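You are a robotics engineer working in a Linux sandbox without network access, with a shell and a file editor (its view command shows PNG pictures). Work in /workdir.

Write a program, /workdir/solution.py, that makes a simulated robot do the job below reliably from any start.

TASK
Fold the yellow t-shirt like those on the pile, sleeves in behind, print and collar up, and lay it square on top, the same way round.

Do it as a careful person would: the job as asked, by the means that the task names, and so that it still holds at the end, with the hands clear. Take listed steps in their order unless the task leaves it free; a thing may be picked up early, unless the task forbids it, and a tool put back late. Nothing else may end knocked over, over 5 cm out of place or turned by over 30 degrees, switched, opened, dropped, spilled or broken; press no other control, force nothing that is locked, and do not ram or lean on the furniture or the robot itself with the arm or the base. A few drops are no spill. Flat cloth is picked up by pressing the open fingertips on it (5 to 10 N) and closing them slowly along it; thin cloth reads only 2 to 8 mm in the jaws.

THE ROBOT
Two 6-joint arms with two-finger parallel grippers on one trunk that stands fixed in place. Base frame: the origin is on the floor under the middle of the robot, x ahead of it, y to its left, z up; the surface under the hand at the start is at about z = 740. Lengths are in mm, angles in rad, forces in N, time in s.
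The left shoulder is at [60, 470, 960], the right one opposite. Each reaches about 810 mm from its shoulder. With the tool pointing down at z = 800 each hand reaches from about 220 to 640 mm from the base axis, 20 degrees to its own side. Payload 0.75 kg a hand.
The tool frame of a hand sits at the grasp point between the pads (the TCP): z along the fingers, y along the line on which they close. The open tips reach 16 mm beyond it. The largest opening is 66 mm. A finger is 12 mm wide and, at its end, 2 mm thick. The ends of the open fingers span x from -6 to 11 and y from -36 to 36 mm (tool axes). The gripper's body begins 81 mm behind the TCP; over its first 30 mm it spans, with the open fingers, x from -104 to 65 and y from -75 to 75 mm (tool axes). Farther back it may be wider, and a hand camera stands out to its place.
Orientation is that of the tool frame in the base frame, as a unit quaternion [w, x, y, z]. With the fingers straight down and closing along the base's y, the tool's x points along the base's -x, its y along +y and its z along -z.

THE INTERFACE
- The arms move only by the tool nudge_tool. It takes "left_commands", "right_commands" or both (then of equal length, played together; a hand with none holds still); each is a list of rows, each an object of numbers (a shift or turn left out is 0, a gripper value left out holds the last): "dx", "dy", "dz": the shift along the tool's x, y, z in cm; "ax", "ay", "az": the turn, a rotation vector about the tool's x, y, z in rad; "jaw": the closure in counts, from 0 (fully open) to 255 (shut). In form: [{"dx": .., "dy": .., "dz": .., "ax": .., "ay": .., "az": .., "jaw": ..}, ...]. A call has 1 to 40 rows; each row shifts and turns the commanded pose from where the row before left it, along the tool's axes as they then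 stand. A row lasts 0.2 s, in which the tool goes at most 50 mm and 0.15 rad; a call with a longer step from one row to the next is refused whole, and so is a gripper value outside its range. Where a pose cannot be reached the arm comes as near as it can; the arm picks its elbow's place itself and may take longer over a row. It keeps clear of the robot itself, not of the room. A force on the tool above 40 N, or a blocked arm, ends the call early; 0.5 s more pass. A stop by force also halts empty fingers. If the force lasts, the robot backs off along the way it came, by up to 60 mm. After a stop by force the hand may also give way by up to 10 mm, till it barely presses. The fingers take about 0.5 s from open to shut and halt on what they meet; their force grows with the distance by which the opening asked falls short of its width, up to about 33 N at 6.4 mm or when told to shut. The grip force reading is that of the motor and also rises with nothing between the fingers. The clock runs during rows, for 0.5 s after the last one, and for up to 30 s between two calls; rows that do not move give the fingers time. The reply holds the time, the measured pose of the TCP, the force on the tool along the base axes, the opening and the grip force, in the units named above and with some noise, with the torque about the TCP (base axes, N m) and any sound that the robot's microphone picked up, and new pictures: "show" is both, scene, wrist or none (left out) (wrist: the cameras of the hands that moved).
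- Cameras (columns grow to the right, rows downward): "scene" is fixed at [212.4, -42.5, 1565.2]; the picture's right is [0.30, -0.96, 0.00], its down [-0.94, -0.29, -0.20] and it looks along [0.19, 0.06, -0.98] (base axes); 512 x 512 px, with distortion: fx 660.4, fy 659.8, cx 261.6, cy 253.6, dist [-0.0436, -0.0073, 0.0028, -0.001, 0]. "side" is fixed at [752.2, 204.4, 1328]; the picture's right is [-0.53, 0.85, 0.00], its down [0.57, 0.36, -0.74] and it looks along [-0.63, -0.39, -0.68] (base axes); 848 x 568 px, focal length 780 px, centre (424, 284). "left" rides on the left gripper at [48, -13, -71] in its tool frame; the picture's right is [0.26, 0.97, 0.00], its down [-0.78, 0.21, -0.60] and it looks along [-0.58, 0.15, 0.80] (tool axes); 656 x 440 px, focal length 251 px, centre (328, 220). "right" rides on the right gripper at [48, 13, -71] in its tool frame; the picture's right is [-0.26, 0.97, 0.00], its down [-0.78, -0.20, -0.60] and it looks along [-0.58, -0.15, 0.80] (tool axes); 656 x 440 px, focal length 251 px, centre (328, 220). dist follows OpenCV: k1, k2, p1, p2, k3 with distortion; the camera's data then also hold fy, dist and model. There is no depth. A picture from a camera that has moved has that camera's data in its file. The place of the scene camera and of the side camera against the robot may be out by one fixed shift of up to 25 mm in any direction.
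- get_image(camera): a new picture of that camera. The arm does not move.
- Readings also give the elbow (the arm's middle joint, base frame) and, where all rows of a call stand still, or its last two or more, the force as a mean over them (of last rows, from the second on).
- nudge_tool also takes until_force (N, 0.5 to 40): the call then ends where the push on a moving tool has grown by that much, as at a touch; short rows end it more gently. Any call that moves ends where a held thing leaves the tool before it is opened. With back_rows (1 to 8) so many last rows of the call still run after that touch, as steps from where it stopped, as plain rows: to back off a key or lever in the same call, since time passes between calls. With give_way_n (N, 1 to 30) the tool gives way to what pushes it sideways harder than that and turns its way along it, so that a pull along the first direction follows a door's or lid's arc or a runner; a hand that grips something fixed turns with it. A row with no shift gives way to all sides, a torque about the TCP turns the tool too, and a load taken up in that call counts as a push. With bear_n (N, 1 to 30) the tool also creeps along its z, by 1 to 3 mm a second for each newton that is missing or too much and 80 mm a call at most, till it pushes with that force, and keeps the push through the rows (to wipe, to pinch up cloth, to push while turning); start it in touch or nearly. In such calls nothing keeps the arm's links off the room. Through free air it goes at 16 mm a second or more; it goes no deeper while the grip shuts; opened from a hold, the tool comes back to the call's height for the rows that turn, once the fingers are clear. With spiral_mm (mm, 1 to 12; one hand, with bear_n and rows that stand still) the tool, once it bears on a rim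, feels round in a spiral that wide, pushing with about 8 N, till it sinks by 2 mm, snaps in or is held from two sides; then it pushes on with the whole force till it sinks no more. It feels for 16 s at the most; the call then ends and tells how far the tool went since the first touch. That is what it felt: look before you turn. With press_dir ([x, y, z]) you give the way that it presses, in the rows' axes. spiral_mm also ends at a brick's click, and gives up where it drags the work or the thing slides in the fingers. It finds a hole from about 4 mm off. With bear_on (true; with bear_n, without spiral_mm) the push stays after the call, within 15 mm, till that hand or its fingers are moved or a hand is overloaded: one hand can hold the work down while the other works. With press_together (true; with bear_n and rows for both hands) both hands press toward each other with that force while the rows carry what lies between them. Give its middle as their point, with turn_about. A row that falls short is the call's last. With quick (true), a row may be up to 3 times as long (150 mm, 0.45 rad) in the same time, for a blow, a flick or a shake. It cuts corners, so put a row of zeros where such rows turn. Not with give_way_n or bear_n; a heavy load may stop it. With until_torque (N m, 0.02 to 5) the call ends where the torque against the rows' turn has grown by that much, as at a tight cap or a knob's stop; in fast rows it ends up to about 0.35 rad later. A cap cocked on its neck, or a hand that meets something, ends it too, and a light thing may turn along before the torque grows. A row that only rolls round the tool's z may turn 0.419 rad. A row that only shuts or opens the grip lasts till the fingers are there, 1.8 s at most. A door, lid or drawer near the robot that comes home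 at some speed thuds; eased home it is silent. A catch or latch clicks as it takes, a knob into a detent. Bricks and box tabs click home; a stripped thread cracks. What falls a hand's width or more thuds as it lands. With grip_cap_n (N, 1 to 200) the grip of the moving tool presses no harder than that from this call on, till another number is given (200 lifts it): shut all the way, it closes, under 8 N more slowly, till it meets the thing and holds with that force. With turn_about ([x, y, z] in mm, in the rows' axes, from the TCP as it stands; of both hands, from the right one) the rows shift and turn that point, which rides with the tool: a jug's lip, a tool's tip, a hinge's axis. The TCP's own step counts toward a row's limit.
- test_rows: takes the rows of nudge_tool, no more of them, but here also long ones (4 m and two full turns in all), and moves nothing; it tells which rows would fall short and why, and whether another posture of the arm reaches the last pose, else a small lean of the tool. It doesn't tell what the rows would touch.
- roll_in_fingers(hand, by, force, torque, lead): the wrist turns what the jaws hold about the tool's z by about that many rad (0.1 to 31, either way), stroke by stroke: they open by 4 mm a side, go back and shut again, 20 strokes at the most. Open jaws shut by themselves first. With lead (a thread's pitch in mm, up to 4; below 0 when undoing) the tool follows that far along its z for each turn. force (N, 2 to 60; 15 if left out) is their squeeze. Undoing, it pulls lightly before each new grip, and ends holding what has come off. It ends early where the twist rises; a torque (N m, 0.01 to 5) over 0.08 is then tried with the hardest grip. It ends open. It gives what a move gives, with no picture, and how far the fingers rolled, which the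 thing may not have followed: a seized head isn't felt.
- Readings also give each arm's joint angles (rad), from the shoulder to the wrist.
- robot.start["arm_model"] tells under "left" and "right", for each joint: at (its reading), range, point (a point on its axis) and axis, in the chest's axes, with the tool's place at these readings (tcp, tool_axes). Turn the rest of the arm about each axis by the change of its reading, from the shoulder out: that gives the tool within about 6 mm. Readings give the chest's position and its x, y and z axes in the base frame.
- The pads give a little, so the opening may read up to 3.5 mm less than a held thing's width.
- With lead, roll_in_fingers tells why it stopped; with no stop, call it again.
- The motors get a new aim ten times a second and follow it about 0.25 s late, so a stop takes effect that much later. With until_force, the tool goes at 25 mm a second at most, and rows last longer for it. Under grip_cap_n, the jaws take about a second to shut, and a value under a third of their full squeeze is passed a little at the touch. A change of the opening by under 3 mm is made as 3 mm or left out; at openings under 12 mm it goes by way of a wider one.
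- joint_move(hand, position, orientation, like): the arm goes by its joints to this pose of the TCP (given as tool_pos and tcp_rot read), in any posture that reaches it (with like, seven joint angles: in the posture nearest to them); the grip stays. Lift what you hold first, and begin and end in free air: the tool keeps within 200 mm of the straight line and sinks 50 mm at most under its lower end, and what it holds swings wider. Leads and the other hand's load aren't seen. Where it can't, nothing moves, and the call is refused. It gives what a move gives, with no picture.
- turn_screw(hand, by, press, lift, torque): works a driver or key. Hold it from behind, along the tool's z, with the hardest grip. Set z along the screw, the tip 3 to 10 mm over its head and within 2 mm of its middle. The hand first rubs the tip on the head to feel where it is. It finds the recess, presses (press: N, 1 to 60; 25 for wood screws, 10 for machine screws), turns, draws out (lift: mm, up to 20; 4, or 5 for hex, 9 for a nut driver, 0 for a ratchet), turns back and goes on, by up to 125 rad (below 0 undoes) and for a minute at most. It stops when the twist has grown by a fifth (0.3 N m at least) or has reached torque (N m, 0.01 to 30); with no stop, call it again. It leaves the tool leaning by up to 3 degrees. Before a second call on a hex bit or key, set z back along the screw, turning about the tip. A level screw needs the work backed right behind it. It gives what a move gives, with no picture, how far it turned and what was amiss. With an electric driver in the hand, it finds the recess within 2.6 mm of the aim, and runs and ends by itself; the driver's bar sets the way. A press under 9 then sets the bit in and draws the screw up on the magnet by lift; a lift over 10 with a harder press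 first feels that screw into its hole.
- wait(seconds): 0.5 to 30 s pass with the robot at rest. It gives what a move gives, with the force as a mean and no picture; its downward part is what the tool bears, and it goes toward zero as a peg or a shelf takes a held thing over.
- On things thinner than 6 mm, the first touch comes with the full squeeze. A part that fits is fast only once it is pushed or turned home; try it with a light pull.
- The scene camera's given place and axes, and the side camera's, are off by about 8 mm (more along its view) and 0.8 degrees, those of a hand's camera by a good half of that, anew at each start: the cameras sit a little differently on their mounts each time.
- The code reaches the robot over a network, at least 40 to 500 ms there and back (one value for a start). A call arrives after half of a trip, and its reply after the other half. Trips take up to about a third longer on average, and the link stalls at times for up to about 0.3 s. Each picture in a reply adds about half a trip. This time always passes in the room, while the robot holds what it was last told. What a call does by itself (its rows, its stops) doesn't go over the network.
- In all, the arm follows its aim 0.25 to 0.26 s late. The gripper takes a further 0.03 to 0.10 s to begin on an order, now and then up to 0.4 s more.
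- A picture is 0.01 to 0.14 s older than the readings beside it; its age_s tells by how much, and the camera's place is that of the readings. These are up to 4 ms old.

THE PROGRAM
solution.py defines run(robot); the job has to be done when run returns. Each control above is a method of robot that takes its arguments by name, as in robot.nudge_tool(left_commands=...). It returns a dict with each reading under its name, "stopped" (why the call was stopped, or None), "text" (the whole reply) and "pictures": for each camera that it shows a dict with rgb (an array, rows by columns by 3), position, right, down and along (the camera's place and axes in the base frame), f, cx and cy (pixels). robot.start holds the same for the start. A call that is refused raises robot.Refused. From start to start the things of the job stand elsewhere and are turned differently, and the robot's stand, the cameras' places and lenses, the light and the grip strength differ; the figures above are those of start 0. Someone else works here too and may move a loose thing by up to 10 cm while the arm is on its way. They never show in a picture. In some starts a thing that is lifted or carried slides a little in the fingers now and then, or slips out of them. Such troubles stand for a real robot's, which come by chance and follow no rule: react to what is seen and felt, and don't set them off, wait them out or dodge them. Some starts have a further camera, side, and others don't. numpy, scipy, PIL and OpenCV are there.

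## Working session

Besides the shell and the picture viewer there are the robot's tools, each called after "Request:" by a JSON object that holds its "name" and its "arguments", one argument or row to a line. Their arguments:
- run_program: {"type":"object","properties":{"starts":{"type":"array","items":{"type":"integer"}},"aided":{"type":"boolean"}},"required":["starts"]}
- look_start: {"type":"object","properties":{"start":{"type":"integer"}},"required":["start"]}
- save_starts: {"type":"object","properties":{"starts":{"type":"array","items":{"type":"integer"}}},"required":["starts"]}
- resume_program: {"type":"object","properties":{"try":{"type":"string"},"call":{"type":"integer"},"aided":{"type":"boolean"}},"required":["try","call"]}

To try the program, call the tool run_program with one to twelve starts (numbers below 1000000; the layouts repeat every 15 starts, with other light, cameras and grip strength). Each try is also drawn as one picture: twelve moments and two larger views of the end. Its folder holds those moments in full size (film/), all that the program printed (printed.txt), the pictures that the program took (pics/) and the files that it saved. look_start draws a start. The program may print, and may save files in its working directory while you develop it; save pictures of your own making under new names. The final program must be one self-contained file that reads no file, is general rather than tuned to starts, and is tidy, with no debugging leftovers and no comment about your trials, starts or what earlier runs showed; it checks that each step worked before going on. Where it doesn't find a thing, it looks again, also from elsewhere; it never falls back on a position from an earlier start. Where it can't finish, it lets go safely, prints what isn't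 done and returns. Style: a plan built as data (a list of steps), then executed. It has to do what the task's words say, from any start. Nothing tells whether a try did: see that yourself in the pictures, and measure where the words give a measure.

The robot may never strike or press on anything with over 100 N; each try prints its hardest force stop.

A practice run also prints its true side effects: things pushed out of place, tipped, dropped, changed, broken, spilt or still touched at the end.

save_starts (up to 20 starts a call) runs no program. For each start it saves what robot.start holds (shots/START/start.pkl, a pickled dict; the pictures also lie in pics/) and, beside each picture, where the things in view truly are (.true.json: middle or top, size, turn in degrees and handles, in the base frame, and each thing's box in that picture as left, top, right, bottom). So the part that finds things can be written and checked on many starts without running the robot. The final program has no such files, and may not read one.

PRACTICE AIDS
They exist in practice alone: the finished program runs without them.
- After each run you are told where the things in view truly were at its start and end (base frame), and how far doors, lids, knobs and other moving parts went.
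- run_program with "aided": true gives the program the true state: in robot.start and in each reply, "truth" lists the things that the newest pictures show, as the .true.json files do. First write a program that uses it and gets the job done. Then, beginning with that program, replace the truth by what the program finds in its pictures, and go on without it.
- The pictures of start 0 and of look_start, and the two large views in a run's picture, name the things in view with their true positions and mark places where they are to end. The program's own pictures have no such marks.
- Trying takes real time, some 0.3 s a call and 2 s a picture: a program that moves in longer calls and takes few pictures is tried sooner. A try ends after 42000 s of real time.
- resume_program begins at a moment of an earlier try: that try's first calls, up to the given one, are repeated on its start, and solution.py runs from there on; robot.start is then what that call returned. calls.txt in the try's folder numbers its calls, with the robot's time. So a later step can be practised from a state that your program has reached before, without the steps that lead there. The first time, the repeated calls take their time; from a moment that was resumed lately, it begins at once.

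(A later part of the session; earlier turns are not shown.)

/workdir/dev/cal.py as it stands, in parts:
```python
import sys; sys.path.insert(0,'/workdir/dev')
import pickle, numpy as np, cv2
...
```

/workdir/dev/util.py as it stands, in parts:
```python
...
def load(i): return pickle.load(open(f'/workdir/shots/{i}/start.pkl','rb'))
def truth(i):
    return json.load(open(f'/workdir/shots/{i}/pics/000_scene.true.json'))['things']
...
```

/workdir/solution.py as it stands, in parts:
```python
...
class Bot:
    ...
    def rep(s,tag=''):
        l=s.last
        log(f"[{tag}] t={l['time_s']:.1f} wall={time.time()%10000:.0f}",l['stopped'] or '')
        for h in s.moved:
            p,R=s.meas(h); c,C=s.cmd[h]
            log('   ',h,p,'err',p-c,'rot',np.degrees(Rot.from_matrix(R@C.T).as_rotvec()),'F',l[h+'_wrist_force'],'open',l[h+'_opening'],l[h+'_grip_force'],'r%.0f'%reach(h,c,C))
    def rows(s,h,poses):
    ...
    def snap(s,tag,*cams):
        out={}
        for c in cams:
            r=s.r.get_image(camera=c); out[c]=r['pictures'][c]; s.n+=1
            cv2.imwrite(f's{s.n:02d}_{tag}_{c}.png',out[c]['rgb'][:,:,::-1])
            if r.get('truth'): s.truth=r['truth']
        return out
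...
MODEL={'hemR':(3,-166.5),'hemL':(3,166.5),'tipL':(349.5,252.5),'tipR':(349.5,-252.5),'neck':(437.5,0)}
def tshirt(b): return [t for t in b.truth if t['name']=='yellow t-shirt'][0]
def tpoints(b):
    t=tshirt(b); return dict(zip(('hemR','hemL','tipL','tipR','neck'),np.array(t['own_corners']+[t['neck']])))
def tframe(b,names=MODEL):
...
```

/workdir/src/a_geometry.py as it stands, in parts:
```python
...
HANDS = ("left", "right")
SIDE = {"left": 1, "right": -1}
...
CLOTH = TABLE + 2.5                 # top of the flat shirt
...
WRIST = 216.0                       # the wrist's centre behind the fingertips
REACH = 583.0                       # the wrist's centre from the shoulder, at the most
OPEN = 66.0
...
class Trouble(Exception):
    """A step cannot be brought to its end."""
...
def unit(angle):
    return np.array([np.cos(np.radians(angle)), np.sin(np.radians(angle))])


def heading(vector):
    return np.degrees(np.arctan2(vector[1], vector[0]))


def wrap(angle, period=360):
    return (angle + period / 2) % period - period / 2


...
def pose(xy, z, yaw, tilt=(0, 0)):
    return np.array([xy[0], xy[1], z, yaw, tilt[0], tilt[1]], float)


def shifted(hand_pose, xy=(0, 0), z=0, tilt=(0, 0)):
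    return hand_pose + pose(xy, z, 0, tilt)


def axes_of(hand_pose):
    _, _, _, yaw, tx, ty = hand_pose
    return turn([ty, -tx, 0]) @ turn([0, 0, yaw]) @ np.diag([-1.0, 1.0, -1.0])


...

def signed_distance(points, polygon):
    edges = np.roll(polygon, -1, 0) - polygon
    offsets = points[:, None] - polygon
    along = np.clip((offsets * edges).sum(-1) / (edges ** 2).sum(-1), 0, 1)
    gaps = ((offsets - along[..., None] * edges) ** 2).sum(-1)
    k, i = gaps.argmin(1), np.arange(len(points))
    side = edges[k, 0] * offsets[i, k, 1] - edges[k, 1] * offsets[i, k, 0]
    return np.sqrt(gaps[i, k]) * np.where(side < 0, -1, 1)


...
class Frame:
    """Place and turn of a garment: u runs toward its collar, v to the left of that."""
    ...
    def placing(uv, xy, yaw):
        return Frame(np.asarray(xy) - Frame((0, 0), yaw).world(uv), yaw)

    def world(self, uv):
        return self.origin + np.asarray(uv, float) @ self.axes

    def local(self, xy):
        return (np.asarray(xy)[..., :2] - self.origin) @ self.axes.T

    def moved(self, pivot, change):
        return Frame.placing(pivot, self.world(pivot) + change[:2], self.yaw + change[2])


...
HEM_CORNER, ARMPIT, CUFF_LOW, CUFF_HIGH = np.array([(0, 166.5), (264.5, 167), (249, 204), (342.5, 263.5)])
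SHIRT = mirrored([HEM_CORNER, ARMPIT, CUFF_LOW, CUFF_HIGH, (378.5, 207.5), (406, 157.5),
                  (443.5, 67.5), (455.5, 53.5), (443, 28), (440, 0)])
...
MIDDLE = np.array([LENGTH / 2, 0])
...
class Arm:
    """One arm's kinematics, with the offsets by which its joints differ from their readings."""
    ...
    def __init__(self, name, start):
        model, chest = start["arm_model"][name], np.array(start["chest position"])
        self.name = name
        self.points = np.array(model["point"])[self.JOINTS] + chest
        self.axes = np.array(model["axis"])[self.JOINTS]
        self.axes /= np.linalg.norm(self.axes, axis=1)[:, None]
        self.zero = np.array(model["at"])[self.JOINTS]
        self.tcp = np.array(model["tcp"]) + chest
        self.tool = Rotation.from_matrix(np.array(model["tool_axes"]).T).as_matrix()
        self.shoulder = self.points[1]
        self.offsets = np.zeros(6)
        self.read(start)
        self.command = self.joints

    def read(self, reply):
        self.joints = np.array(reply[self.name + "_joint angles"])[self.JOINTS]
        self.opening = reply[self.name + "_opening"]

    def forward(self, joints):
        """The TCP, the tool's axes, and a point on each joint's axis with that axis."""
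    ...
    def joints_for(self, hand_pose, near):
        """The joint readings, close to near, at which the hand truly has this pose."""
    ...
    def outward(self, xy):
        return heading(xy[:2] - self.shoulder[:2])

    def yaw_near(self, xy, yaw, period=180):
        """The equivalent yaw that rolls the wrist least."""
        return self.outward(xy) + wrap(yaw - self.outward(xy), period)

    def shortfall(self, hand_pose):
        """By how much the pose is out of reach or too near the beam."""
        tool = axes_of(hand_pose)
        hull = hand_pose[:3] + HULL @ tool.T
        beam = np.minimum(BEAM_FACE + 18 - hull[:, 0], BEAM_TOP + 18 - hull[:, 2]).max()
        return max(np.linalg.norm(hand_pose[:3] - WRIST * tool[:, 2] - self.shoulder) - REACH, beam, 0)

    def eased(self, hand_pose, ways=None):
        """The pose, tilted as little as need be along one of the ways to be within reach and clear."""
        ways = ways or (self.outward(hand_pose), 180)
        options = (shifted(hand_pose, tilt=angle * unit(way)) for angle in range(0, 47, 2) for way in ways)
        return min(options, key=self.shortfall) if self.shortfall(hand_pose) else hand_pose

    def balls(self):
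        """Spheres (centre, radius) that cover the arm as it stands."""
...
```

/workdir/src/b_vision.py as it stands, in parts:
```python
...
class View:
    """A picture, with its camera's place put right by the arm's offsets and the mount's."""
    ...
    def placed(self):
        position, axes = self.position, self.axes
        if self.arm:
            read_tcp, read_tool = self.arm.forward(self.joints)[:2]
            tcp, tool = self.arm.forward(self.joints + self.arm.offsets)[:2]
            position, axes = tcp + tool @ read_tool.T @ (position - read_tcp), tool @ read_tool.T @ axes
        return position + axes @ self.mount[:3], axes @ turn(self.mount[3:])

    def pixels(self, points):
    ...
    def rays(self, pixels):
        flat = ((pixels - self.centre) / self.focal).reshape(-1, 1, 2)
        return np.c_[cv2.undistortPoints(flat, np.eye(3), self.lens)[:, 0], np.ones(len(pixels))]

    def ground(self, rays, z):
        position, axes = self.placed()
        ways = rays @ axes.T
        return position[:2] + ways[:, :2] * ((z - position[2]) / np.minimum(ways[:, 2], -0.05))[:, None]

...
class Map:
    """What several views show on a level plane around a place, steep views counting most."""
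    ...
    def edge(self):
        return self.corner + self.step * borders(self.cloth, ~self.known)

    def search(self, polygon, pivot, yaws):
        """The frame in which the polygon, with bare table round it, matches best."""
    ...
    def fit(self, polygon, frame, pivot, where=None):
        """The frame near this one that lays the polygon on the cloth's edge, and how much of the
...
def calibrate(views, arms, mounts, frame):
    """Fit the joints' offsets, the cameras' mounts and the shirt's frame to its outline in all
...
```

```bash
cd /workdir; cat > src/c_body.py <<'E'
# ---------------------------------------------------------------- moving

# Places from which the left hand's camera looks at something: (x and y from it, z, yaw, tilt).
LOOK = [(-60, 250, 1040, -90, tilt) for tilt in (0, 17, 34)]
LOOK_ROUND = [(50, 170, 960, -150, 10), (-40, 130, 890, -160, 0), (-30, 130, 930, -60, 12),
              (-50, 130, 900, 40, 8), (-130, 140, 1000, 0, 6), (-130, 140, 1000, 0, 28)]

# A pinch: the outer finger's place, the way inward, the opening, the dip of the outer finger.
Grip = namedtuple("Grip", "outer inward opening dip")


class Stopped(Trouble):
    """The robot ended a move early."""


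class Body:
    """Both arms and the cameras, worked in true poses."""

    def __init__(self, robot):
        self.robot = robot
        self.arms = {hand: Arm(hand, robot.start) for hand in HANDS}
        self.mounts = {name: np.zeros(6) for name in robot.start["pictures"]}

    def actual(self, hand):
        return self.arms[hand].actual()

    def aim(self, hand):
        return self.arms[hand].aim()

    def take(self, reply):
        for arm in self.arms.values():
            arm.read(reply)

    def play(self, paths, openings=None, **options):
        """One row for each pose of the hands' paths, which are equally long."""
        count = len(next(iter(paths.values())))
        openings = openings if isinstance(openings, list) else [openings] * count
        for first in range(0, count, 40):
            commands, ends = {}, {}
            for hand, path in paths.items():
                arm = self.arms[hand]
                rows, joints = [], arm.command
                for hand_pose, opening in zip(path[first:first + 40], openings[first:]):
                    tcp, tool = arm.forward(joints)[:2]
                    joints = arm.joints_for(hand_pose, joints)
                    next_tcp, next_tool = arm.forward(joints)[:2]
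                    step = np.r_[tool.T @ (next_tcp - tcp) / 10, Rotation.from_matrix(tool.T @ next_tool).as_rotvec()]
                    rows.append(dict(zip(("dx", "dy", "dz", "ax", "ay", "az"), step.round(6).tolist())))
                    if opening is not None:
                        rows[-1]["jaw"] = int(round(255 * (1 - opening / OPEN)))
                commands[hand + "_commands"], ends[hand] = rows, joints
            try:
                reply = self.robot.nudge_tool(**commands, **options)
            except self.robot.Refused as refusal:
                raise Trouble(f"a move was refused ({refusal})") from None
            self.take(reply)
            for hand in paths:
                self.arms[hand].command = self.arms[hand].joints if reply["stopped"] else ends[hand]
            if reply["stopped"]:
                raise Stopped(reply["stopped"])

    def move(self, ways, step=42, opening=None, **options):
        """Take the hands together through their lists of poses, at most step a row."""
        paths = {hand: [self.aim(hand)] for hand in ways}
        for leg in zip(*ways.values()):
            spans = [goal - path[-1] for goal, path in zip(leg, paths.values())]
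            rows = max(max(np.linalg.norm(span[:3]) / step, (abs(span[3]) + np.linalg.norm(span[4:])) / 7.5)
                       for span in spans)
            for goal, path in zip(leg, paths.values()):
                path.extend(np.linspace(path[-1], goal, int(rows) + 2)[1:])
        self.play({hand: path[1:] for hand, path in paths.items()}, opening, **options)

    def shift(self, hands, step=20, opening=None, **change):
        self.move({hand: [shifted(self.aim(hand), **change)] for hand in hands}, step, opening)

    def hold(self, hands, openings, **options):
        """Stand still for as many rows as there are openings."""
        self.play({hand: [self.aim(hand)] * len(openings) for hand in hands}, openings, **options)

    def settle(self, goals, tries=4):
        """Make up for the joints' friction and sag till the hands are truly at their goals."""
        for _ in range(tries):
            errors = {hand: goal - self.actual(hand) for hand, goal in goals.items()}
            wrong = [hand for hand in goals if np.abs(errors[hand]).max() > 1.6]
            if not wrong:
                return
            self.play({hand: [self.aim(hand) + np.clip(errors[hand], -[12] * 3 + [-2] * 3, [12] * 3 + [2] * 3)] * 2
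                       for hand in wrong})

    def travel(self, goals, opening=OPEN, clear=850):
        """Go to the goals through free air, no lower than clear on the way."""
        for _ in range(2):
            ways = {}
            for hand, goal in goals.items():
                arm, here = self.arms[hand], self.aim(hand)
                ways[hand] = [arm.eased(shifted(end, z=max(clear - end[2], 0))) for end in (here, goal)] + [goal]
            self.move(ways, opening=opening)
            self.hold(goals, [opening])
            astray = [hand for hand in goals if np.linalg.norm((goals[hand] - self.actual(hand))[:3]) > 22]
            if not astray:
                return
            for hand in astray:
                self.arms[hand].command = self.arms[hand].joints
        raise Trouble(f"the {astray[0]} hand does not get to its place")

    def view(self, name):
        picture = self.robot.get_image(camera=name)["pictures"][name]
        return View(name, picture, self.arms, self.mounts[name])

    def look(self, centre, places=LOOK, hands=HANDS):
        """Views of a place from the hands' cameras, and from the fixed ones."""
        views = []
        for dx, dy, z, yaw, tilt in places:
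            goals = {}
            for hand in hands:
                arm, side = self.arms[hand], SIDE[hand]
                xy = np.maximum(centre + np.array([dx, side * dy]), (270, -np.inf))
                goals[hand] = arm.eased(pose(xy, z, arm.yaw_near(xy, side * yaw, 360), tilt * unit(side * yaw)))
            self.travel(goals)
            fixed = [] if views else [name for name in self.mounts if name not in HANDS]
            views += [self.view(name) for name in list(hands) + fixed]
        return views

    def slide(self, start, end, spots):
        """Press on the cloth at a spot for each hand, and slide it from one frame to the other."""
        pivot = np.mean(list(spots.values()), 0)
        change = np.r_[end.world(pivot) - start.world(pivot), wrap(end.yaw - start.yaw)]
        rows = int(max(np.linalg.norm(change[:2]) / 16, abs(change[2]) / 4.5)) + 2
        paths = {}
        for hand, spot in spots.items():
            arm, paths[hand] = self.arms[hand], []
            yaw = arm.outward(start.moved(pivot, change / 2).world(spot))
            for share in np.linspace(0, 1, rows):
                taut = pivot + (spot - pivot) * (1 + 0.02 * min(5 * share, 1))
                xy = start.moved(pivot, change * share).world(taut)
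                paths[hand].append(arm.eased(pose(xy, CLOTH + 7, yaw + change[2] * (share - 0.5))))
        self.travel({hand: shifted(path[0], z=45) for hand, path in paths.items()}, opening=10)
        self.move({hand: [shifted(path[0], z=8)] for hand, path in paths.items()}, step=15)
        self.settle({hand: shifted(path[0], z=8) for hand, path in paths.items()}, tries=2)
        self.play({hand: path[:1] * 5 + path + path[-1:] * 2 for hand, path in paths.items()}, bear_n=5)
        self.shift(spots, z=45, step=15)

    def grip_pose(self, hand, grip, z):
        arm = self.arms[hand]
        xy = grip.outer + unit(grip.inward) * grip.opening / 2
        yaw = arm.yaw_near(xy, grip.inward + 90)
        return arm.eased(pose(xy, z, yaw, grip.dip * unit(grip.inward)), (yaw, yaw + 180))

    def pinch(self, grips, top=CLOTH):
        """From above the grips: press the open fingertips on the cloth and close them slowly."""
        opening = max(grip.opening for grip in grips.values())
        goals = {hand: self.grip_pose(hand, grip, top + 8) for hand, grip in grips.items()}
        self.move({hand: [shifted(goal, z=8)] for hand, goal in goals.items()}, step=15, opening=opening)
        self.settle({hand: shifted(goal, z=8) for hand, goal in goals.items()}, tries=2)
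        self.shift(grips, z=-8)
        self.settle(goals, tries=3)
        self.hold(grips, [None] * 6, bear_n=7)
        self.touched(grips)
        self.hold(grips, [None] * 2 + list(np.arange(opening - 6, 9, -6)) + [0, 0], bear_n=7)

    def touched(self, grips):
        pass


E
sed -i 's/np.clip(errors\[hand\], -\[12\] \* 3 + \[-2\] \* 3, \[12\] \* 3 + \[2\] \* 3)/np.clip(errors[hand], -most, most)/; s/^        for _ in range(tries):$/        most = np.array([12, 12, 12, 2, 2, 2])\n        for _ in range(tries):/' src/c_body.py
cat > dev/harness.py <<'E'
# ======== dev harness
import pickle, time, traceback
np.set_printoptions(precision=1,suppress=True,linewidth=220)
LOG=open('log.txt','w')
def log(*a): print(*a,file=LOG,flush=True)
LAYOUT={(450,47):0,(427,-38):1,(441,-34):2,(462,154):3,(470,106):4,(414,-38):5,(427,-68):6,(436,70):7,(439,106):8,(429,23):9,(447,139):10,(459,93):11,(437,91):12,(431,71):13,(462,153):14}
def layout(robot):
    c=np.array(robot.start['truth'][0]['centre'][:2]); return LAYOUT[min(LAYOUT,key=lambda k:np.linalg.norm(c-k))]
class Spy:
    def __init__(s,robot): s.r=robot; s.start=robot.start; s.Refused=robot.Refused; s.calls=0; s.truth=robot.start.get('truth'); s.last=robot.start; s.n=0
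    def __getattr__(s,k):
        def f(**kw):
            s.calls+=1; r=getattr(s.r,k)(**kw)
            if r.get('truth'): s.truth=r['truth']
            if k!='get_image': s.last=r
            return r
        return f
_play=Body.play
def play(self,paths,openings=None,**o):
    who=[f.name for f in traceback.extract_stack()[-5:-1] if f.name not in('<dictcomp>','run')]
    try: _play(self,paths,openings,**o)
    except Trouble as e: log('   !!',e); print('!!',who[-3:],str(e)[:90]); raise
    finally:
        l=self.robot.last
        if 'travel' not in who or max(np.abs(self.actual(h)-self.aim(h))[:3].max() for h in paths)>14 and who[-1]=='hold':
            log(f"#{self.robot.calls} t={l['time_s']:.0f} w={time.time()%10000:.0f}",'>'.join(who[-3:]),' | '.join(f"{h[0]} {self.actual(h)} e{(self.actual(h)-self.aim(h))[:3]} Fz{l[h+'_wrist_force'][2]} o{l[h+'_opening']}" for h in paths))
Body.play=play
def save(b,tag,rgb):
    b.robot.n+=1; cv2.imwrite(f's{b.robot.n:02d}_{tag}.jpg',rgb[:,:,::-1],[1,92])
def snap(b,tag,*cams):
    for c in cams:
        if c in b.mounts: save(b,tag+'_'+c,b.view(c).rgb)
def mosaic(views,centre,r,z=CLOTH,step=1.0):
    t=np.arange(r,-r,-step); Y,X=np.meshgrid(centre[1]+t,centre[0]+t); P=np.dstack([X,Y,np.full_like(X,z)]); best=np.zeros(X.shape); out=np.zeros(X.shape+(3,),np.uint8)
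    for v in views:
        px=v.pixels(P).astype(np.float32); ok=cv2.remap((1-v.hidden).astype(np.float32),px,None,1)>.99; d=v.placed()[0]-P
        w=ok*(d[...,2]/np.linalg.norm(d,axis=-1))*(2 if v.name=='scene' else 1); k=w>best; out[k]=cv2.remap(v.rgb,px,None,1)[k]; best=np.maximum(best,w)
    return out
def show(b,tag,views,centre,r=330,polys=(),z=CLOTH,m=None):
    im=mosaic(views,centre,r,z); f=lambda xy:np.round(np.c_[centre[1]+r-xy[:,1],centre[0]+r-xy[:,0]]).astype(np.int32)
    for p in polys: cv2.polylines(im,[f(np.array(p))],True,(0,255,255),1)
    if m is not None:
        for x,y in f(m.edge())[::2]: cv2.circle(im,(int(x),int(y)),0,(255,0,0),-1)
    save(b,tag,im)
def dump(b,tag,views,**extra):
    vs=[]
    for v in views:
        d=dict(v.__dict__); d['rgb']=cv2.imencode('.jpg',v.rgb,[1,95])[1]; d['hidden']=cv2.imencode('.png',v.hidden)[1]; d['arm']=None; del d['yellow'],d['purple']; vs.append(d)
    pickle.dump(dict(views=vs,arms={h:dict(a.__dict__) for h,a in b.arms.items()},mounts=b.mounts,calls=b.robot.calls,truth=b.robot.truth,**extra),open(tag+'.pkl','wb'))
def tlog(b,tag,F=None):
    t=[t for t in b.robot.truth or [] if t['name']=='yellow t-shirt']
    if t:
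        t=t[0]; P=np.array(t['own_corners']+[t['neck']]) if 'own_corners' in t else None
        log('TRUTH',tag,'calls',b.robot.calls,{k:v for k,v in t.items() if k not in('name','own_corners','corners','neck')},None if P is None else (np.c_[F.local(P),P[:,2]] if F else P).round().tolist())
E
cat > dev/e7.py <<'E'
# cuff(pos,inset,dip) hem(dir,inset,dip) opening endtilt
V={0:((.5,-3,5),(45,2,3),28,0),1:((.5,3,0),(45,8,0),28,0),2:((.68,-3,5),(0,-3,5),28,0),3:((.68,3,0),(0,4,0),28,0),
   4:((.5,-3,5),(45,2,3),28,30),5:((.5,3,0),(45,8,0),28,30),6:((.68,-3,5),(0,-3,5),28,30),8:((.68,3,0),(0,4,0),28,30),
   9:((.6,-8,5),(45,-6,5),28,15),10:((.6,-3,6),(45,2,3),21,15),11:((.6,-3,4),(45,2,2),38,15),14:((.6,-10,5),(0,-10,5),28,30)}
def grips_for(F,sg,v,extra=0):
    (pos,ci,cd),(hd,hi,hdip),w,_=v; m=np.array([1,sg])
    cin=heading(CUFF_HIGH-CUFF_LOW)-90; hin=-90+hd
    cuff=CUFF_LOW+pos*(CUFF_HIGH-CUFF_LOW)+(ci+extra)*unit(cin); hem=HEM_CORNER+(0 if hd else np.array([11,0]))+(hi+extra)*unit(hin)
    return {'left':Grip(F.world(cuff*m),F.yaw+sg*cin,w,cd*(not extra)),'right':Grip(F.world(hem*m),F.yaw+sg*hin,w,hdip*(not extra))}
def side_fold(b,F,sg,v,tag):
    todo=list(HANDS); used={}
    for attempt in range(2):
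        G=grips_for(F,sg,v,6*attempt); b.travel({h:b.grip_pose(h,G[h],815) for h in todo},clear=815); grips={}
        for h in todo:
            view=b.view(h); m=Map([view],G[h].outer,170,step=1.0); g=F.local(G[h].outer)
            L,ok=m.fit(SHIRT,F,g,lambda uv:np.linalg.norm(uv-g,axis=1)<100)
            log(tag,h,'local',L.world(g)-F.world(g),round(L.yaw-F.yaw,1),round(ok,2)); grips[h]=grips_for(L,sg,v,6*attempt)[h]
            show(b,f'{tag}h_{h}',[view],G[h].outer,130,[L.world(SHIRT)],m=m)
        b.touched=lambda g:snap(b,tag+'0',*g)
        b.pinch(grips); snap(b,tag+'1',*grips); used.update(grips)
        todo=[h for h in todo if b.arms[h].opening<1.2]
        if not todo: break
        print(tag,'missed',todo)
        if attempt==0: b.hold(todo,[30]); b.shift(todo,z=50)
    paths={}; n=20; out=unit(F.yaw+sg*90)
    for h,g in used.items():
        a=b.actual(h); line={'left':92,'right':86}[h]; inner=F.local(g.outer+g.opening*unit(g.inward))[1]*sg; D=inner-line
        # the body is drawn along by the inner finger
        span=2*D-8; path=[]
        for t in np.arange(1,n+1)/n:
            s=np.cos(np.pi*t); hh=(D*.85-4)*(np.sin(np.pi*t)*.6+.4*(1-abs(s)))
            p=shifted(a,-out*span*(1-s)/2,hh+t*({'left':16,'right':12}[h]+(4 if sg<0 and h=='left' else 0)),v[3]*t*out)
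            path.append(b.arms[h].eased(p,(b.arms[h].outward(p),-SIDE[h]*90)))
        paths[h]=path
    try: b.play(paths)
    except Stopped: pass
    b.settle({h:p[-1] for h,p in paths.items()},tries=2); snap(b,tag+'2',*HANDS)
    b.hold(HANDS,[12,20]); snap(b,tag+'3',*HANDS)
    b.move({h:[b.aim(h)+np.r_[-45*axes_of(b.aim(h))[:,2],0,0,0]] for h in HANDS},step=12)
def locate(b,F,tag,where=None):
    c=F.world(MIDDLE); views=b.look(c); m=Map(views,c,340); G,ok=m.fit(SHIRT,F,MIDDLE,where)
    log(tag,'frame',G.world(MIDDLE),round(G.yaw,1),round(ok,2)); show(b,tag,views,c,330,[G.world(SHIRT)],m=m); dump(b,tag,views,frame=(G.origin,G.yaw)); tlog(b,tag,G)
    return G
def run(robot):
    v=V[layout(robot)]; log(v); b=Body(Spy(robot)); pile0=[t for t in robot.start['truth'] if t['name'].startswith('folded')]
    views=b.look(np.array([440,40.])); F=Map(views,(450,40),460,step=4).search(SHIRT,MIDDLE,range(0,360,4)); c=F.world(MIDDLE)
    views+=b.look(c,LOOK_ROUND); F,ok=calibrate(views,b.arms,b.mounts,F)
    log('cal',F.world(MIDDLE),F.yaw,ok,{h:np.degrees(a.offsets) for h,a in b.arms.items()},b.mounts); dump(b,'cal',views,frame=(F.origin,F.yaw)); tlog(b,'cal',F)
    views=b.look(np.array([400,-400.]),[(-100,0,1060,0,t) for t in (0,17,34)],['right']); m=Map(views,(420,-420),300,800)
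    pc=m.xy[m.print].mean(0); views+=b.look(pc,[(0,-120,1060,90,5),(0,-120,1060,90,22),(110,0,1020,-150,10),(50,60,1040,-60,4)],['right'])
    show(b,'pile',views[-4:],pc,220,z=800); dump(b,'pile',views,pc=pc)
    F=locate(b,F,'start'); cy=max(70,pc[1]+420)
    b.slide(F,Frame.placing(MIDDLE,(490,cy),90),{'right':np.array([35,-135.]),'left':np.array([315,195.])})
    F=locate(b,Frame.placing(MIDDLE,(490,cy),90),'turned')
    side_fold(b,F,1,v,'A'); F=locate(b,F,'foldA',lambda uv:uv[:,1]<30)
    T=Frame.placing(MIDDLE,(355,cy),90); b.slide(F,T,{'right':np.array([90,55.]),'left':np.array([390,55.])})
    F=locate(b,T,'slid',lambda uv:uv[:,1]<30)
    side_fold(b,F,-1,v,'B'); F=locate(b,F,'foldB',lambda uv:abs(uv[:,1])<55)
E
cat src/a_geometry.py src/b_vision.py src/c_body.py dev/harness.py dev/e7.py > solution.py
cat > dev/fake.py <<'E'
"""Kinematic dry run: a fake robot that follows its commands and draws a flat shirt."""
import sys,os,pickle,numpy as np,cv2,copy
sys.path.insert(0,'/workdir/dev'); from util import load,truth
from scipy.spatial.transform import Rotation as Rot
os.makedirs('/workdir/tmp/fake',exist_ok=True); os.chdir('/workdir/tmp/fake')
S={}; exec(compile(open('/workdir/solution.py').read(),'solution.py','exec'),S)
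class Refused(Exception): pass
class Fake:
    Refused=Refused
    def __init__(s,i):
        s.start=load(i); s.start['truth']=s.T=truth(i); s.arms={h:S['Arm'](h,s.start) for h in('left','right')}; s.t=0; s.op={'left':66,'right':66}; s.warn=set()
        t=s.T[0]; c=np.array(t['own_corners'])[:,:2]; s.F=S['Frame']((c[0]+c[1])/2,S['heading'](c[1]-c[0])-90)
        T2=__import__('json').load(open(f'/workdir/shots/{i}/pics/000_right.true.json'))['things']; p=max([t for t in s.T+T2 if t['name'].startswith('folded')],key=lambda t:t['centre'][2]); s.P=S['Frame'](p['centre'],p['yaw']+90)
        s.cam={}
        for h,a in s.arms.items():
            p,R=a.forward(a.joints)[:2]; c=s.start['pictures'][h]; s.cam[h]=(R.T@(c['position']-p),R.T@np.array([c['right'],c['down'],c['along']]).T)
    def reply(s):
        r=dict(stopped=None,time_s=s.t,text='',pictures={},truth=s.T)
        for h,a in s.arms.items(): r.update({h+'_joint angles':np.insert(a.joints,2,0),h+'_opening':max(s.op[h],3),h+'_wrist_force':[0,0,0],h+'_grip_force':0})
        return r
    def wait(s,seconds): return s.reply()
    def nudge_tool(s,left_commands=None,right_commands=None,**kw):
        C={h:c for h,c in(('left',left_commands),('right',right_commands)) if c}; n=len(next(iter(C.values()))); assert all(len(c)==n for c in C.values()) and n<=40
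        before={h:a.actual() for h,a in s.arms.items()}
        for k in range(n):
            for h,c in C.items():
                r=c[k]; a=s.arms[h]; p,R=a.forward(a.joints)[:2]; d=np.array([r['dx'],r['dy'],r['dz']])*10; w=np.array([r['ax'],r['ay'],r['az']])
                if np.linalg.norm(d)>50 or np.linalg.norm(w)>.15: raise Refused(f'long row {d} {w}')
                p=p+R@d; R=R@Rot.from_rotvec(w).as_matrix(); f=R[:,2]; tilt=np.degrees(np.arccos(np.clip(-f[2],-1,1)))*S['unit'](S['heading'](f)); yaw=S['heading'](S['turn']([-tilt[1],tilt[0],0])@-R[:,0]); tip=p+16*f
                P=S['pose'](tip,tip[2],yaw,tilt); a.joints=a.joints_for(P,a.joints); rng=np.array(s.start['arm_model'][h]['range'])[a.JOINTS]
                if a.shortfall(P)>6: s.warn.add((h,'short',int(a.shortfall(P)),tuple(P.round(-1))))
                if ((a.joints<rng[:,0]+.05)|(a.joints>rng[:,1]-.05)).any(): s.warn.add((h,'joint',tuple(a.joints.round(1)),tuple(P.round(-1))))
                if 'jaw' in r: s.op[h]=66*(1-r['jaw']/255)
            bl,br=[a.balls()[6:] for a in s.arms.values()]; g=min(np.linalg.norm(p-q)-r1-r2 for p,r1 in bl for q,r2 in br)
            if g<0: s.warn.add(('near',int(g),tuple(s.arms['left'].actual()[:3].round(-1)),tuple(s.arms['right'].actual()[:3].round(-1))))
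        if kw.get('bear_n') and len(C)==2:
            A=np.array([before[h][:2] for h in C]); B=np.array([s.arms[h].actual()[:2] for h in C]); dy=S['wrap'](S['heading'](B[1]-B[0])-S['heading'](A[1]-A[0])); s.F=S['Frame'].placing(s.F.local(A.mean(0)),B.mean(0),s.F.yaw+dy)
        s.t+=n*.2+.5; return s.reply()
    def get_image(s,camera):
        c=dict(s.start['pictures'][camera])
        if camera in s.arms:
            a=s.arms[camera]; p,R=a.forward(a.joints)[:2]; c['position']=p+R@s.cam[camera][0]; c['right'],c['down'],c['along']=(R@s.cam[camera][1]).T
        c['rgb']=np.full(c['rgb'].shape,60,np.uint8); v=S['View'](camera,c,{},np.zeros(6)); H,W=c['rgb'].shape[:2]; ray=v.rays(np.stack(np.meshgrid(np.arange(0,W,2.),np.arange(0,H,2.)),-1).reshape(-1,2)); im=np.full((len(ray),3),60,np.uint8)
        im[S['signed_distance'](s.F.local(v.ground(ray,742.5)),S['SHIRT'])*SG>0]=(200,160,55); uv=s.P.local(v.ground(ray,800)); im[(abs(uv)<(114,94)).all(1)]=(200,160,55); im[abs(uv-(-25,0)).sum(1)<50]=(130,80,210)
        c['rgb']=cv2.resize(im.reshape(H//2,W//2,3),(W,H)); r=s.reply(); r['pictures']={camera:c}; return r
SG=np.sign(S['signed_distance'](np.array([[200,0.]]),S['SHIRT']))[0]
for i in map(int,sys.argv[1:]):
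    r=Fake(i); S['run'](r); print(i,'time',round(r.t),'warnings',len(r.warn))
    for w in sorted(r.warn,key=str)[:int(os.environ.get('NW',8))]: print('   ',str(w).replace('np.float64',''))
E
time python3 dev/fake.py 5 10; grep -v '^#' tmp/fake/log.txt | cut -c1-200
```

```text
5 time 162 warnings 18
    ('left', 'joint', ((0.6), (1.2), (0.3), (-0.0), (1.6), (1.6)), ((570.0), (150.0), (790.0), (60.0), (0.0), (0.0)))
    ('left', 'joint', ((0.6), (1.2), (0.3), (-0.0), (1.6), (1.6)), ((570.0), (150.0), (800.0), (60.0), (0.0), (0.0)))
    ('left', 'joint', ((0.6), (1.2), (0.3), (-0.0), (1.6), (1.6)), ((570.0), (150.0), (810.0), (60.0), (0.0), (0.0)))
    ('left', 'joint', ((0.6), (1.3), (0.3), (-0.0), (1.6), (1.6)), ((570.0), (150.0), (770.0), (60.0), (0.0), (0.0)))
    ('left', 'joint', ((0.6), (1.3), (0.3), (0.0), (1.5), (1.6)), ((570.0), (150.0), (750.0), (60.0), (0.0), (-0.0)))
    ('left', 'joint', ((0.6), (1.3), (0.3), (0.0), (1.5), (1.6)), ((570.0), (150.0), (760.0), (60.0), (0.0), (-0.0)))
    ('left', 'short', 12, ((570.0), (150.0), (820.0), (60.0), (0.0), (-0.0)))
    ('left', 'short', 21, ((570.0), (150.0), (750.0), (60.0), (0.0), (-0.0)))
10 time 163 warnings 27
    ('left', 'joint', ((0.6), (1.2), (0.3), (-0.5), (1.7), (1.6)), ((590.0), (210.0), (810.0), (60.0), (10.0), (30.0)))
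    ('left', 'joint', ((0.6), (1.3), (0.3), (-0.3), (1.6), (1.6)), ((590.0), (210.0), (750.0), (60.0), (0.0), (20.0)))
    ('left', 'joint', ((0.6), (1.3), (0.3), (-0.3), (1.6), (1.6)), ((590.0), (210.0), (760.0), (60.0), (0.0), (20.0)))
    ('left', 'joint', ((0.6), (1.3), (0.3), (-0.4), (1.6), (1.6)), ((590.0), (210.0), (770.0), (60.0), (10.0), (20.0)))
    ('left', 'joint', ((0.6), (1.3), (0.3), (-0.4), (1.7), (1.6)), ((590.0), (210.0), (790.0), (60.0), (10.0), (20.0)))
    ('left', 'joint', ((0.6), (1.3), (0.3), (-0.4), (1.7), (1.6)), ((590.0), (210.0), (800.0), (60.0), (10.0), (20.0)))
    ('left', 'short', 11, ((590.0), (210.0), (810.0), (60.0), (10.0), (30.0)))
    ('left', 'short', 13, ((520.0), (200.0), (810.0), (-60.0), (-10.0), (10.0)))
((0.5, 3, 0), (45, 8, 0), 28, 30)
cal [410.  -37.8] -0.8200472196599897 0.9948213360952874 {'left': array([ 0., -0.,  0.,  0.,  0.,  0.]), 'right': array([ 0.,  0.,  0., -0., -0.,  0.])} {'scene': array([ 0.3, -0.5,  0.2,  0. , -0.1, 
TRUTH cal calls 40 {'centre': [414.0, -38.0, 742.0], 'top_z': 748.0, 'lies_open': 1.0, 'box': [72, 25, 456, 392]} [[0.0, -166.0, 742.0], [0.0, 167.0, 742.0], [347.0, 252.0, 743.0], [346.0, -253.0, 743
start frame [410.  -37.8] -0.8 1.0
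TRUTH start calls 79 {'centre': [414.0, -38.0, 742.0], 'top_z': 748.0, 'lies_open': 1.0, 'box': [72, 25, 456, 392]} [[0.0, -167.0, 742.0], [0.0, 167.0, 742.0], [347.0, 252.0, 743.0], [346.0, -252.0, 7
turned frame [490.1  70.2] 90.0 1.0
TRUTH turned calls 98 {'centre': [414.0, -38.0, 742.0], 'top_z': 748.0, 'lies_open': 1.0, 'box': [72, 25, 456, 392]} [[-44.0, 310.0, 742.0], [289.0, 305.0, 742.0], [370.0, -43.0, 743.0], [-134.0, -35.
A left local [-0.1 -0.3] 0.1 0.78
A right local [0.1 0.1] 0.1 1.0
foldA frame [490.3  70.1] 90.0 1.0
TRUTH foldA calls 131 {'centre': [414.0, -38.0, 742.0], 'top_z': 748.0, 'lies_open': 1.0, 'box': [72, 25, 456, 392]} [[-44.0, 310.0, 742.0], [289.0, 305.0, 742.0], [370.0, -43.0, 743.0], [-134.0, -35.
slid frame [355.   70.1] 90.1 1.0
TRUTH slid calls 150 {'centre': [414.0, -38.0, 742.0], 'top_z': 748.0, 'lies_open': 1.0, 'box': [72, 25, 456, 392]} [[-43.0, 175.0, 742.0], [290.0, 170.0, 742.0], [369.0, -178.0, 743.0], [-134.0, -170
B left local [ 0.2 -0.6] -0.0 0.86
B right local [-0.2  0.1] -0.0 1.0
foldB frame [355.5  70. ] 90.1 1.0
TRUTH foldB calls 183 {'centre': [414.0, -38.0, 742.0], 'top_z': 748.0, 'lies_open': 1.0, 'box': [72, 25, 456, 392]} [[-43.0, 176.0, 742.0], [290.0, 170.0, 742.0], [369.0, -178.0, 743.0], [-135.0, -16
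((0.6, -3, 6), (45, 2, 3), 21, 15)
cal [442.9 139.5] 4.136451424431323 0.9946323134728932 {'left': array([ 0., -0.,  0., -0.,  0.,  0.]), 'right': array([ 0.,  0.,  0.,  0., -0.,  0.])} {'scene': array([-0.9, -0.5,  0.3, -0. ,  0. , -0
TRUTH cal calls 40 {'centre': [447.0, 139.0, 742.0], 'top_z': 748.0, 'lies_open': 1.0, 'box': [126, 38, 525, 446]} [[0.0, -167.0, 742.0], [0.0, 166.0, 742.0], [347.0, 252.0, 743.0], [347.0, -253.0, 74
start frame [442.9 139.5] 4.1 1.0
TRUTH start calls 79 {'centre': [447.0, 139.0, 742.0], 'top_z': 748.0, 'lies_open': 1.0, 'box': [126, 38, 525, 446]} [[0.0, -167.0, 742.0], [0.0, 166.0, 742.0], [347.0, 252.0, 743.0], [347.0, -253.0, 
turned frame [490.  128.8] 90.0 1.0
TRUTH turned calls 98 {'centre': [447.0, 139.0, 742.0], 'top_z': 748.0, 'lies_open': 1.0, 'box': [126, 38, 525, 446]} [[56.0, 262.0, 742.0], [388.0, 286.0, 742.0], [498.0, -54.0, 743.0], [-5.0, -90.0,
A left local [ 0.  -0.3] 0.1 0.76
A right local [-0. -0.] -0.0 1.0
foldA frame [490.2 128.5] 90.0 1.0
TRUTH foldA calls 131 {'centre': [447.0, 139.0, 742.0], 'top_z': 748.0, 'lies_open': 1.0, 'box': [126, 38, 525, 446]} [[56.0, 262.0, 742.0], [388.0, 286.0, 742.0], [498.0, -54.0, 743.0], [-5.0, -90.0,
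slid frame [355.  128.7] 90.0 1.0
TRUTH slid calls 150 {'centre': [447.0, 139.0, 742.0], 'top_z': 748.0, 'lies_open': 1.0, 'box': [126, 38, 525, 446]} [[56.0, 127.0, 742.0], [388.0, 151.0, 742.0], [498.0, -189.0, 743.0], [-5.0, -225.0
B left local [ 0.2 -0.3] 0.0 1.0
B right local [ 0. -0.] 0.1 1.0
foldB frame [353.2 128.7] 89.7 1.0
TRUTH foldB calls 183 {'centre': [447.0, 139.0, 742.0], 'top_z': 748.0, 'lies_open': 1.0, 'box': [126, 38, 525, 446]} [[55.0, 124.0, 742.0], [387.0, 150.0, 742.0], [499.0, -189.0, 743.0], [-4.0, -228.
real	0m42.028s
user	0m58.865s
sys	0m3.571s
```

```bash
cd /workdir; sed -i 's/^REACH = 583.0/REACH = 575.0/' src/a_geometry.py; sed -i 's/T=Frame.placing(MIDDLE,(355,cy),90)/T=Frame.placing(MIDDLE,(345,155),90)/; s/cy=max(70,pc\[1\]+420)/cy=max(90,pc[1]+420)/' dev/e7.py; cat src/a_geometry.py src/b_vision.py src/c_body.py dev/harness.py dev/e7.py > solution.py; python3 dev/fake.py 5 10 6 3 14
```

```text
!! ['<module>', 'side_fold'] a move was refused (long row [-5.  11.4 10.5] [ 0.4  0.6 -0.2])
Traceback (most recent call last):
  File "/workdir/dev/fake.py", line 48, in <module>
    r=Fake(i); S['run'](r); print(i,'time',round(r.t),'warnings',len(r.warn))
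               ~~~~~~~~^^^
  File "solution.py", line 673, in run
    side_fold(b,F,-1,v,'B'); F=locate(b,F,'foldB',lambda uv:abs(uv[:,1])<55)
    ~~~~~~~~~^^^^^^^^^^^^^^
  File "solution.py", line 650, in side_fold
    try: b.play(paths)
         ~~~~~~^^^^^^^
  File "solution.py", line 582, in play
    try: _play(self,paths,openings,**o)
         ~~~~~^^^^^^^^^^^^^^^^^^^^^^^^^
  File "solution.py", line 451, in play
    raise Trouble(f"a move was refused ({refusal})") from None
Trouble: a move was refused (long row [-5.  11.4 10.5] [ 0.4  0.6 -0.2])
```

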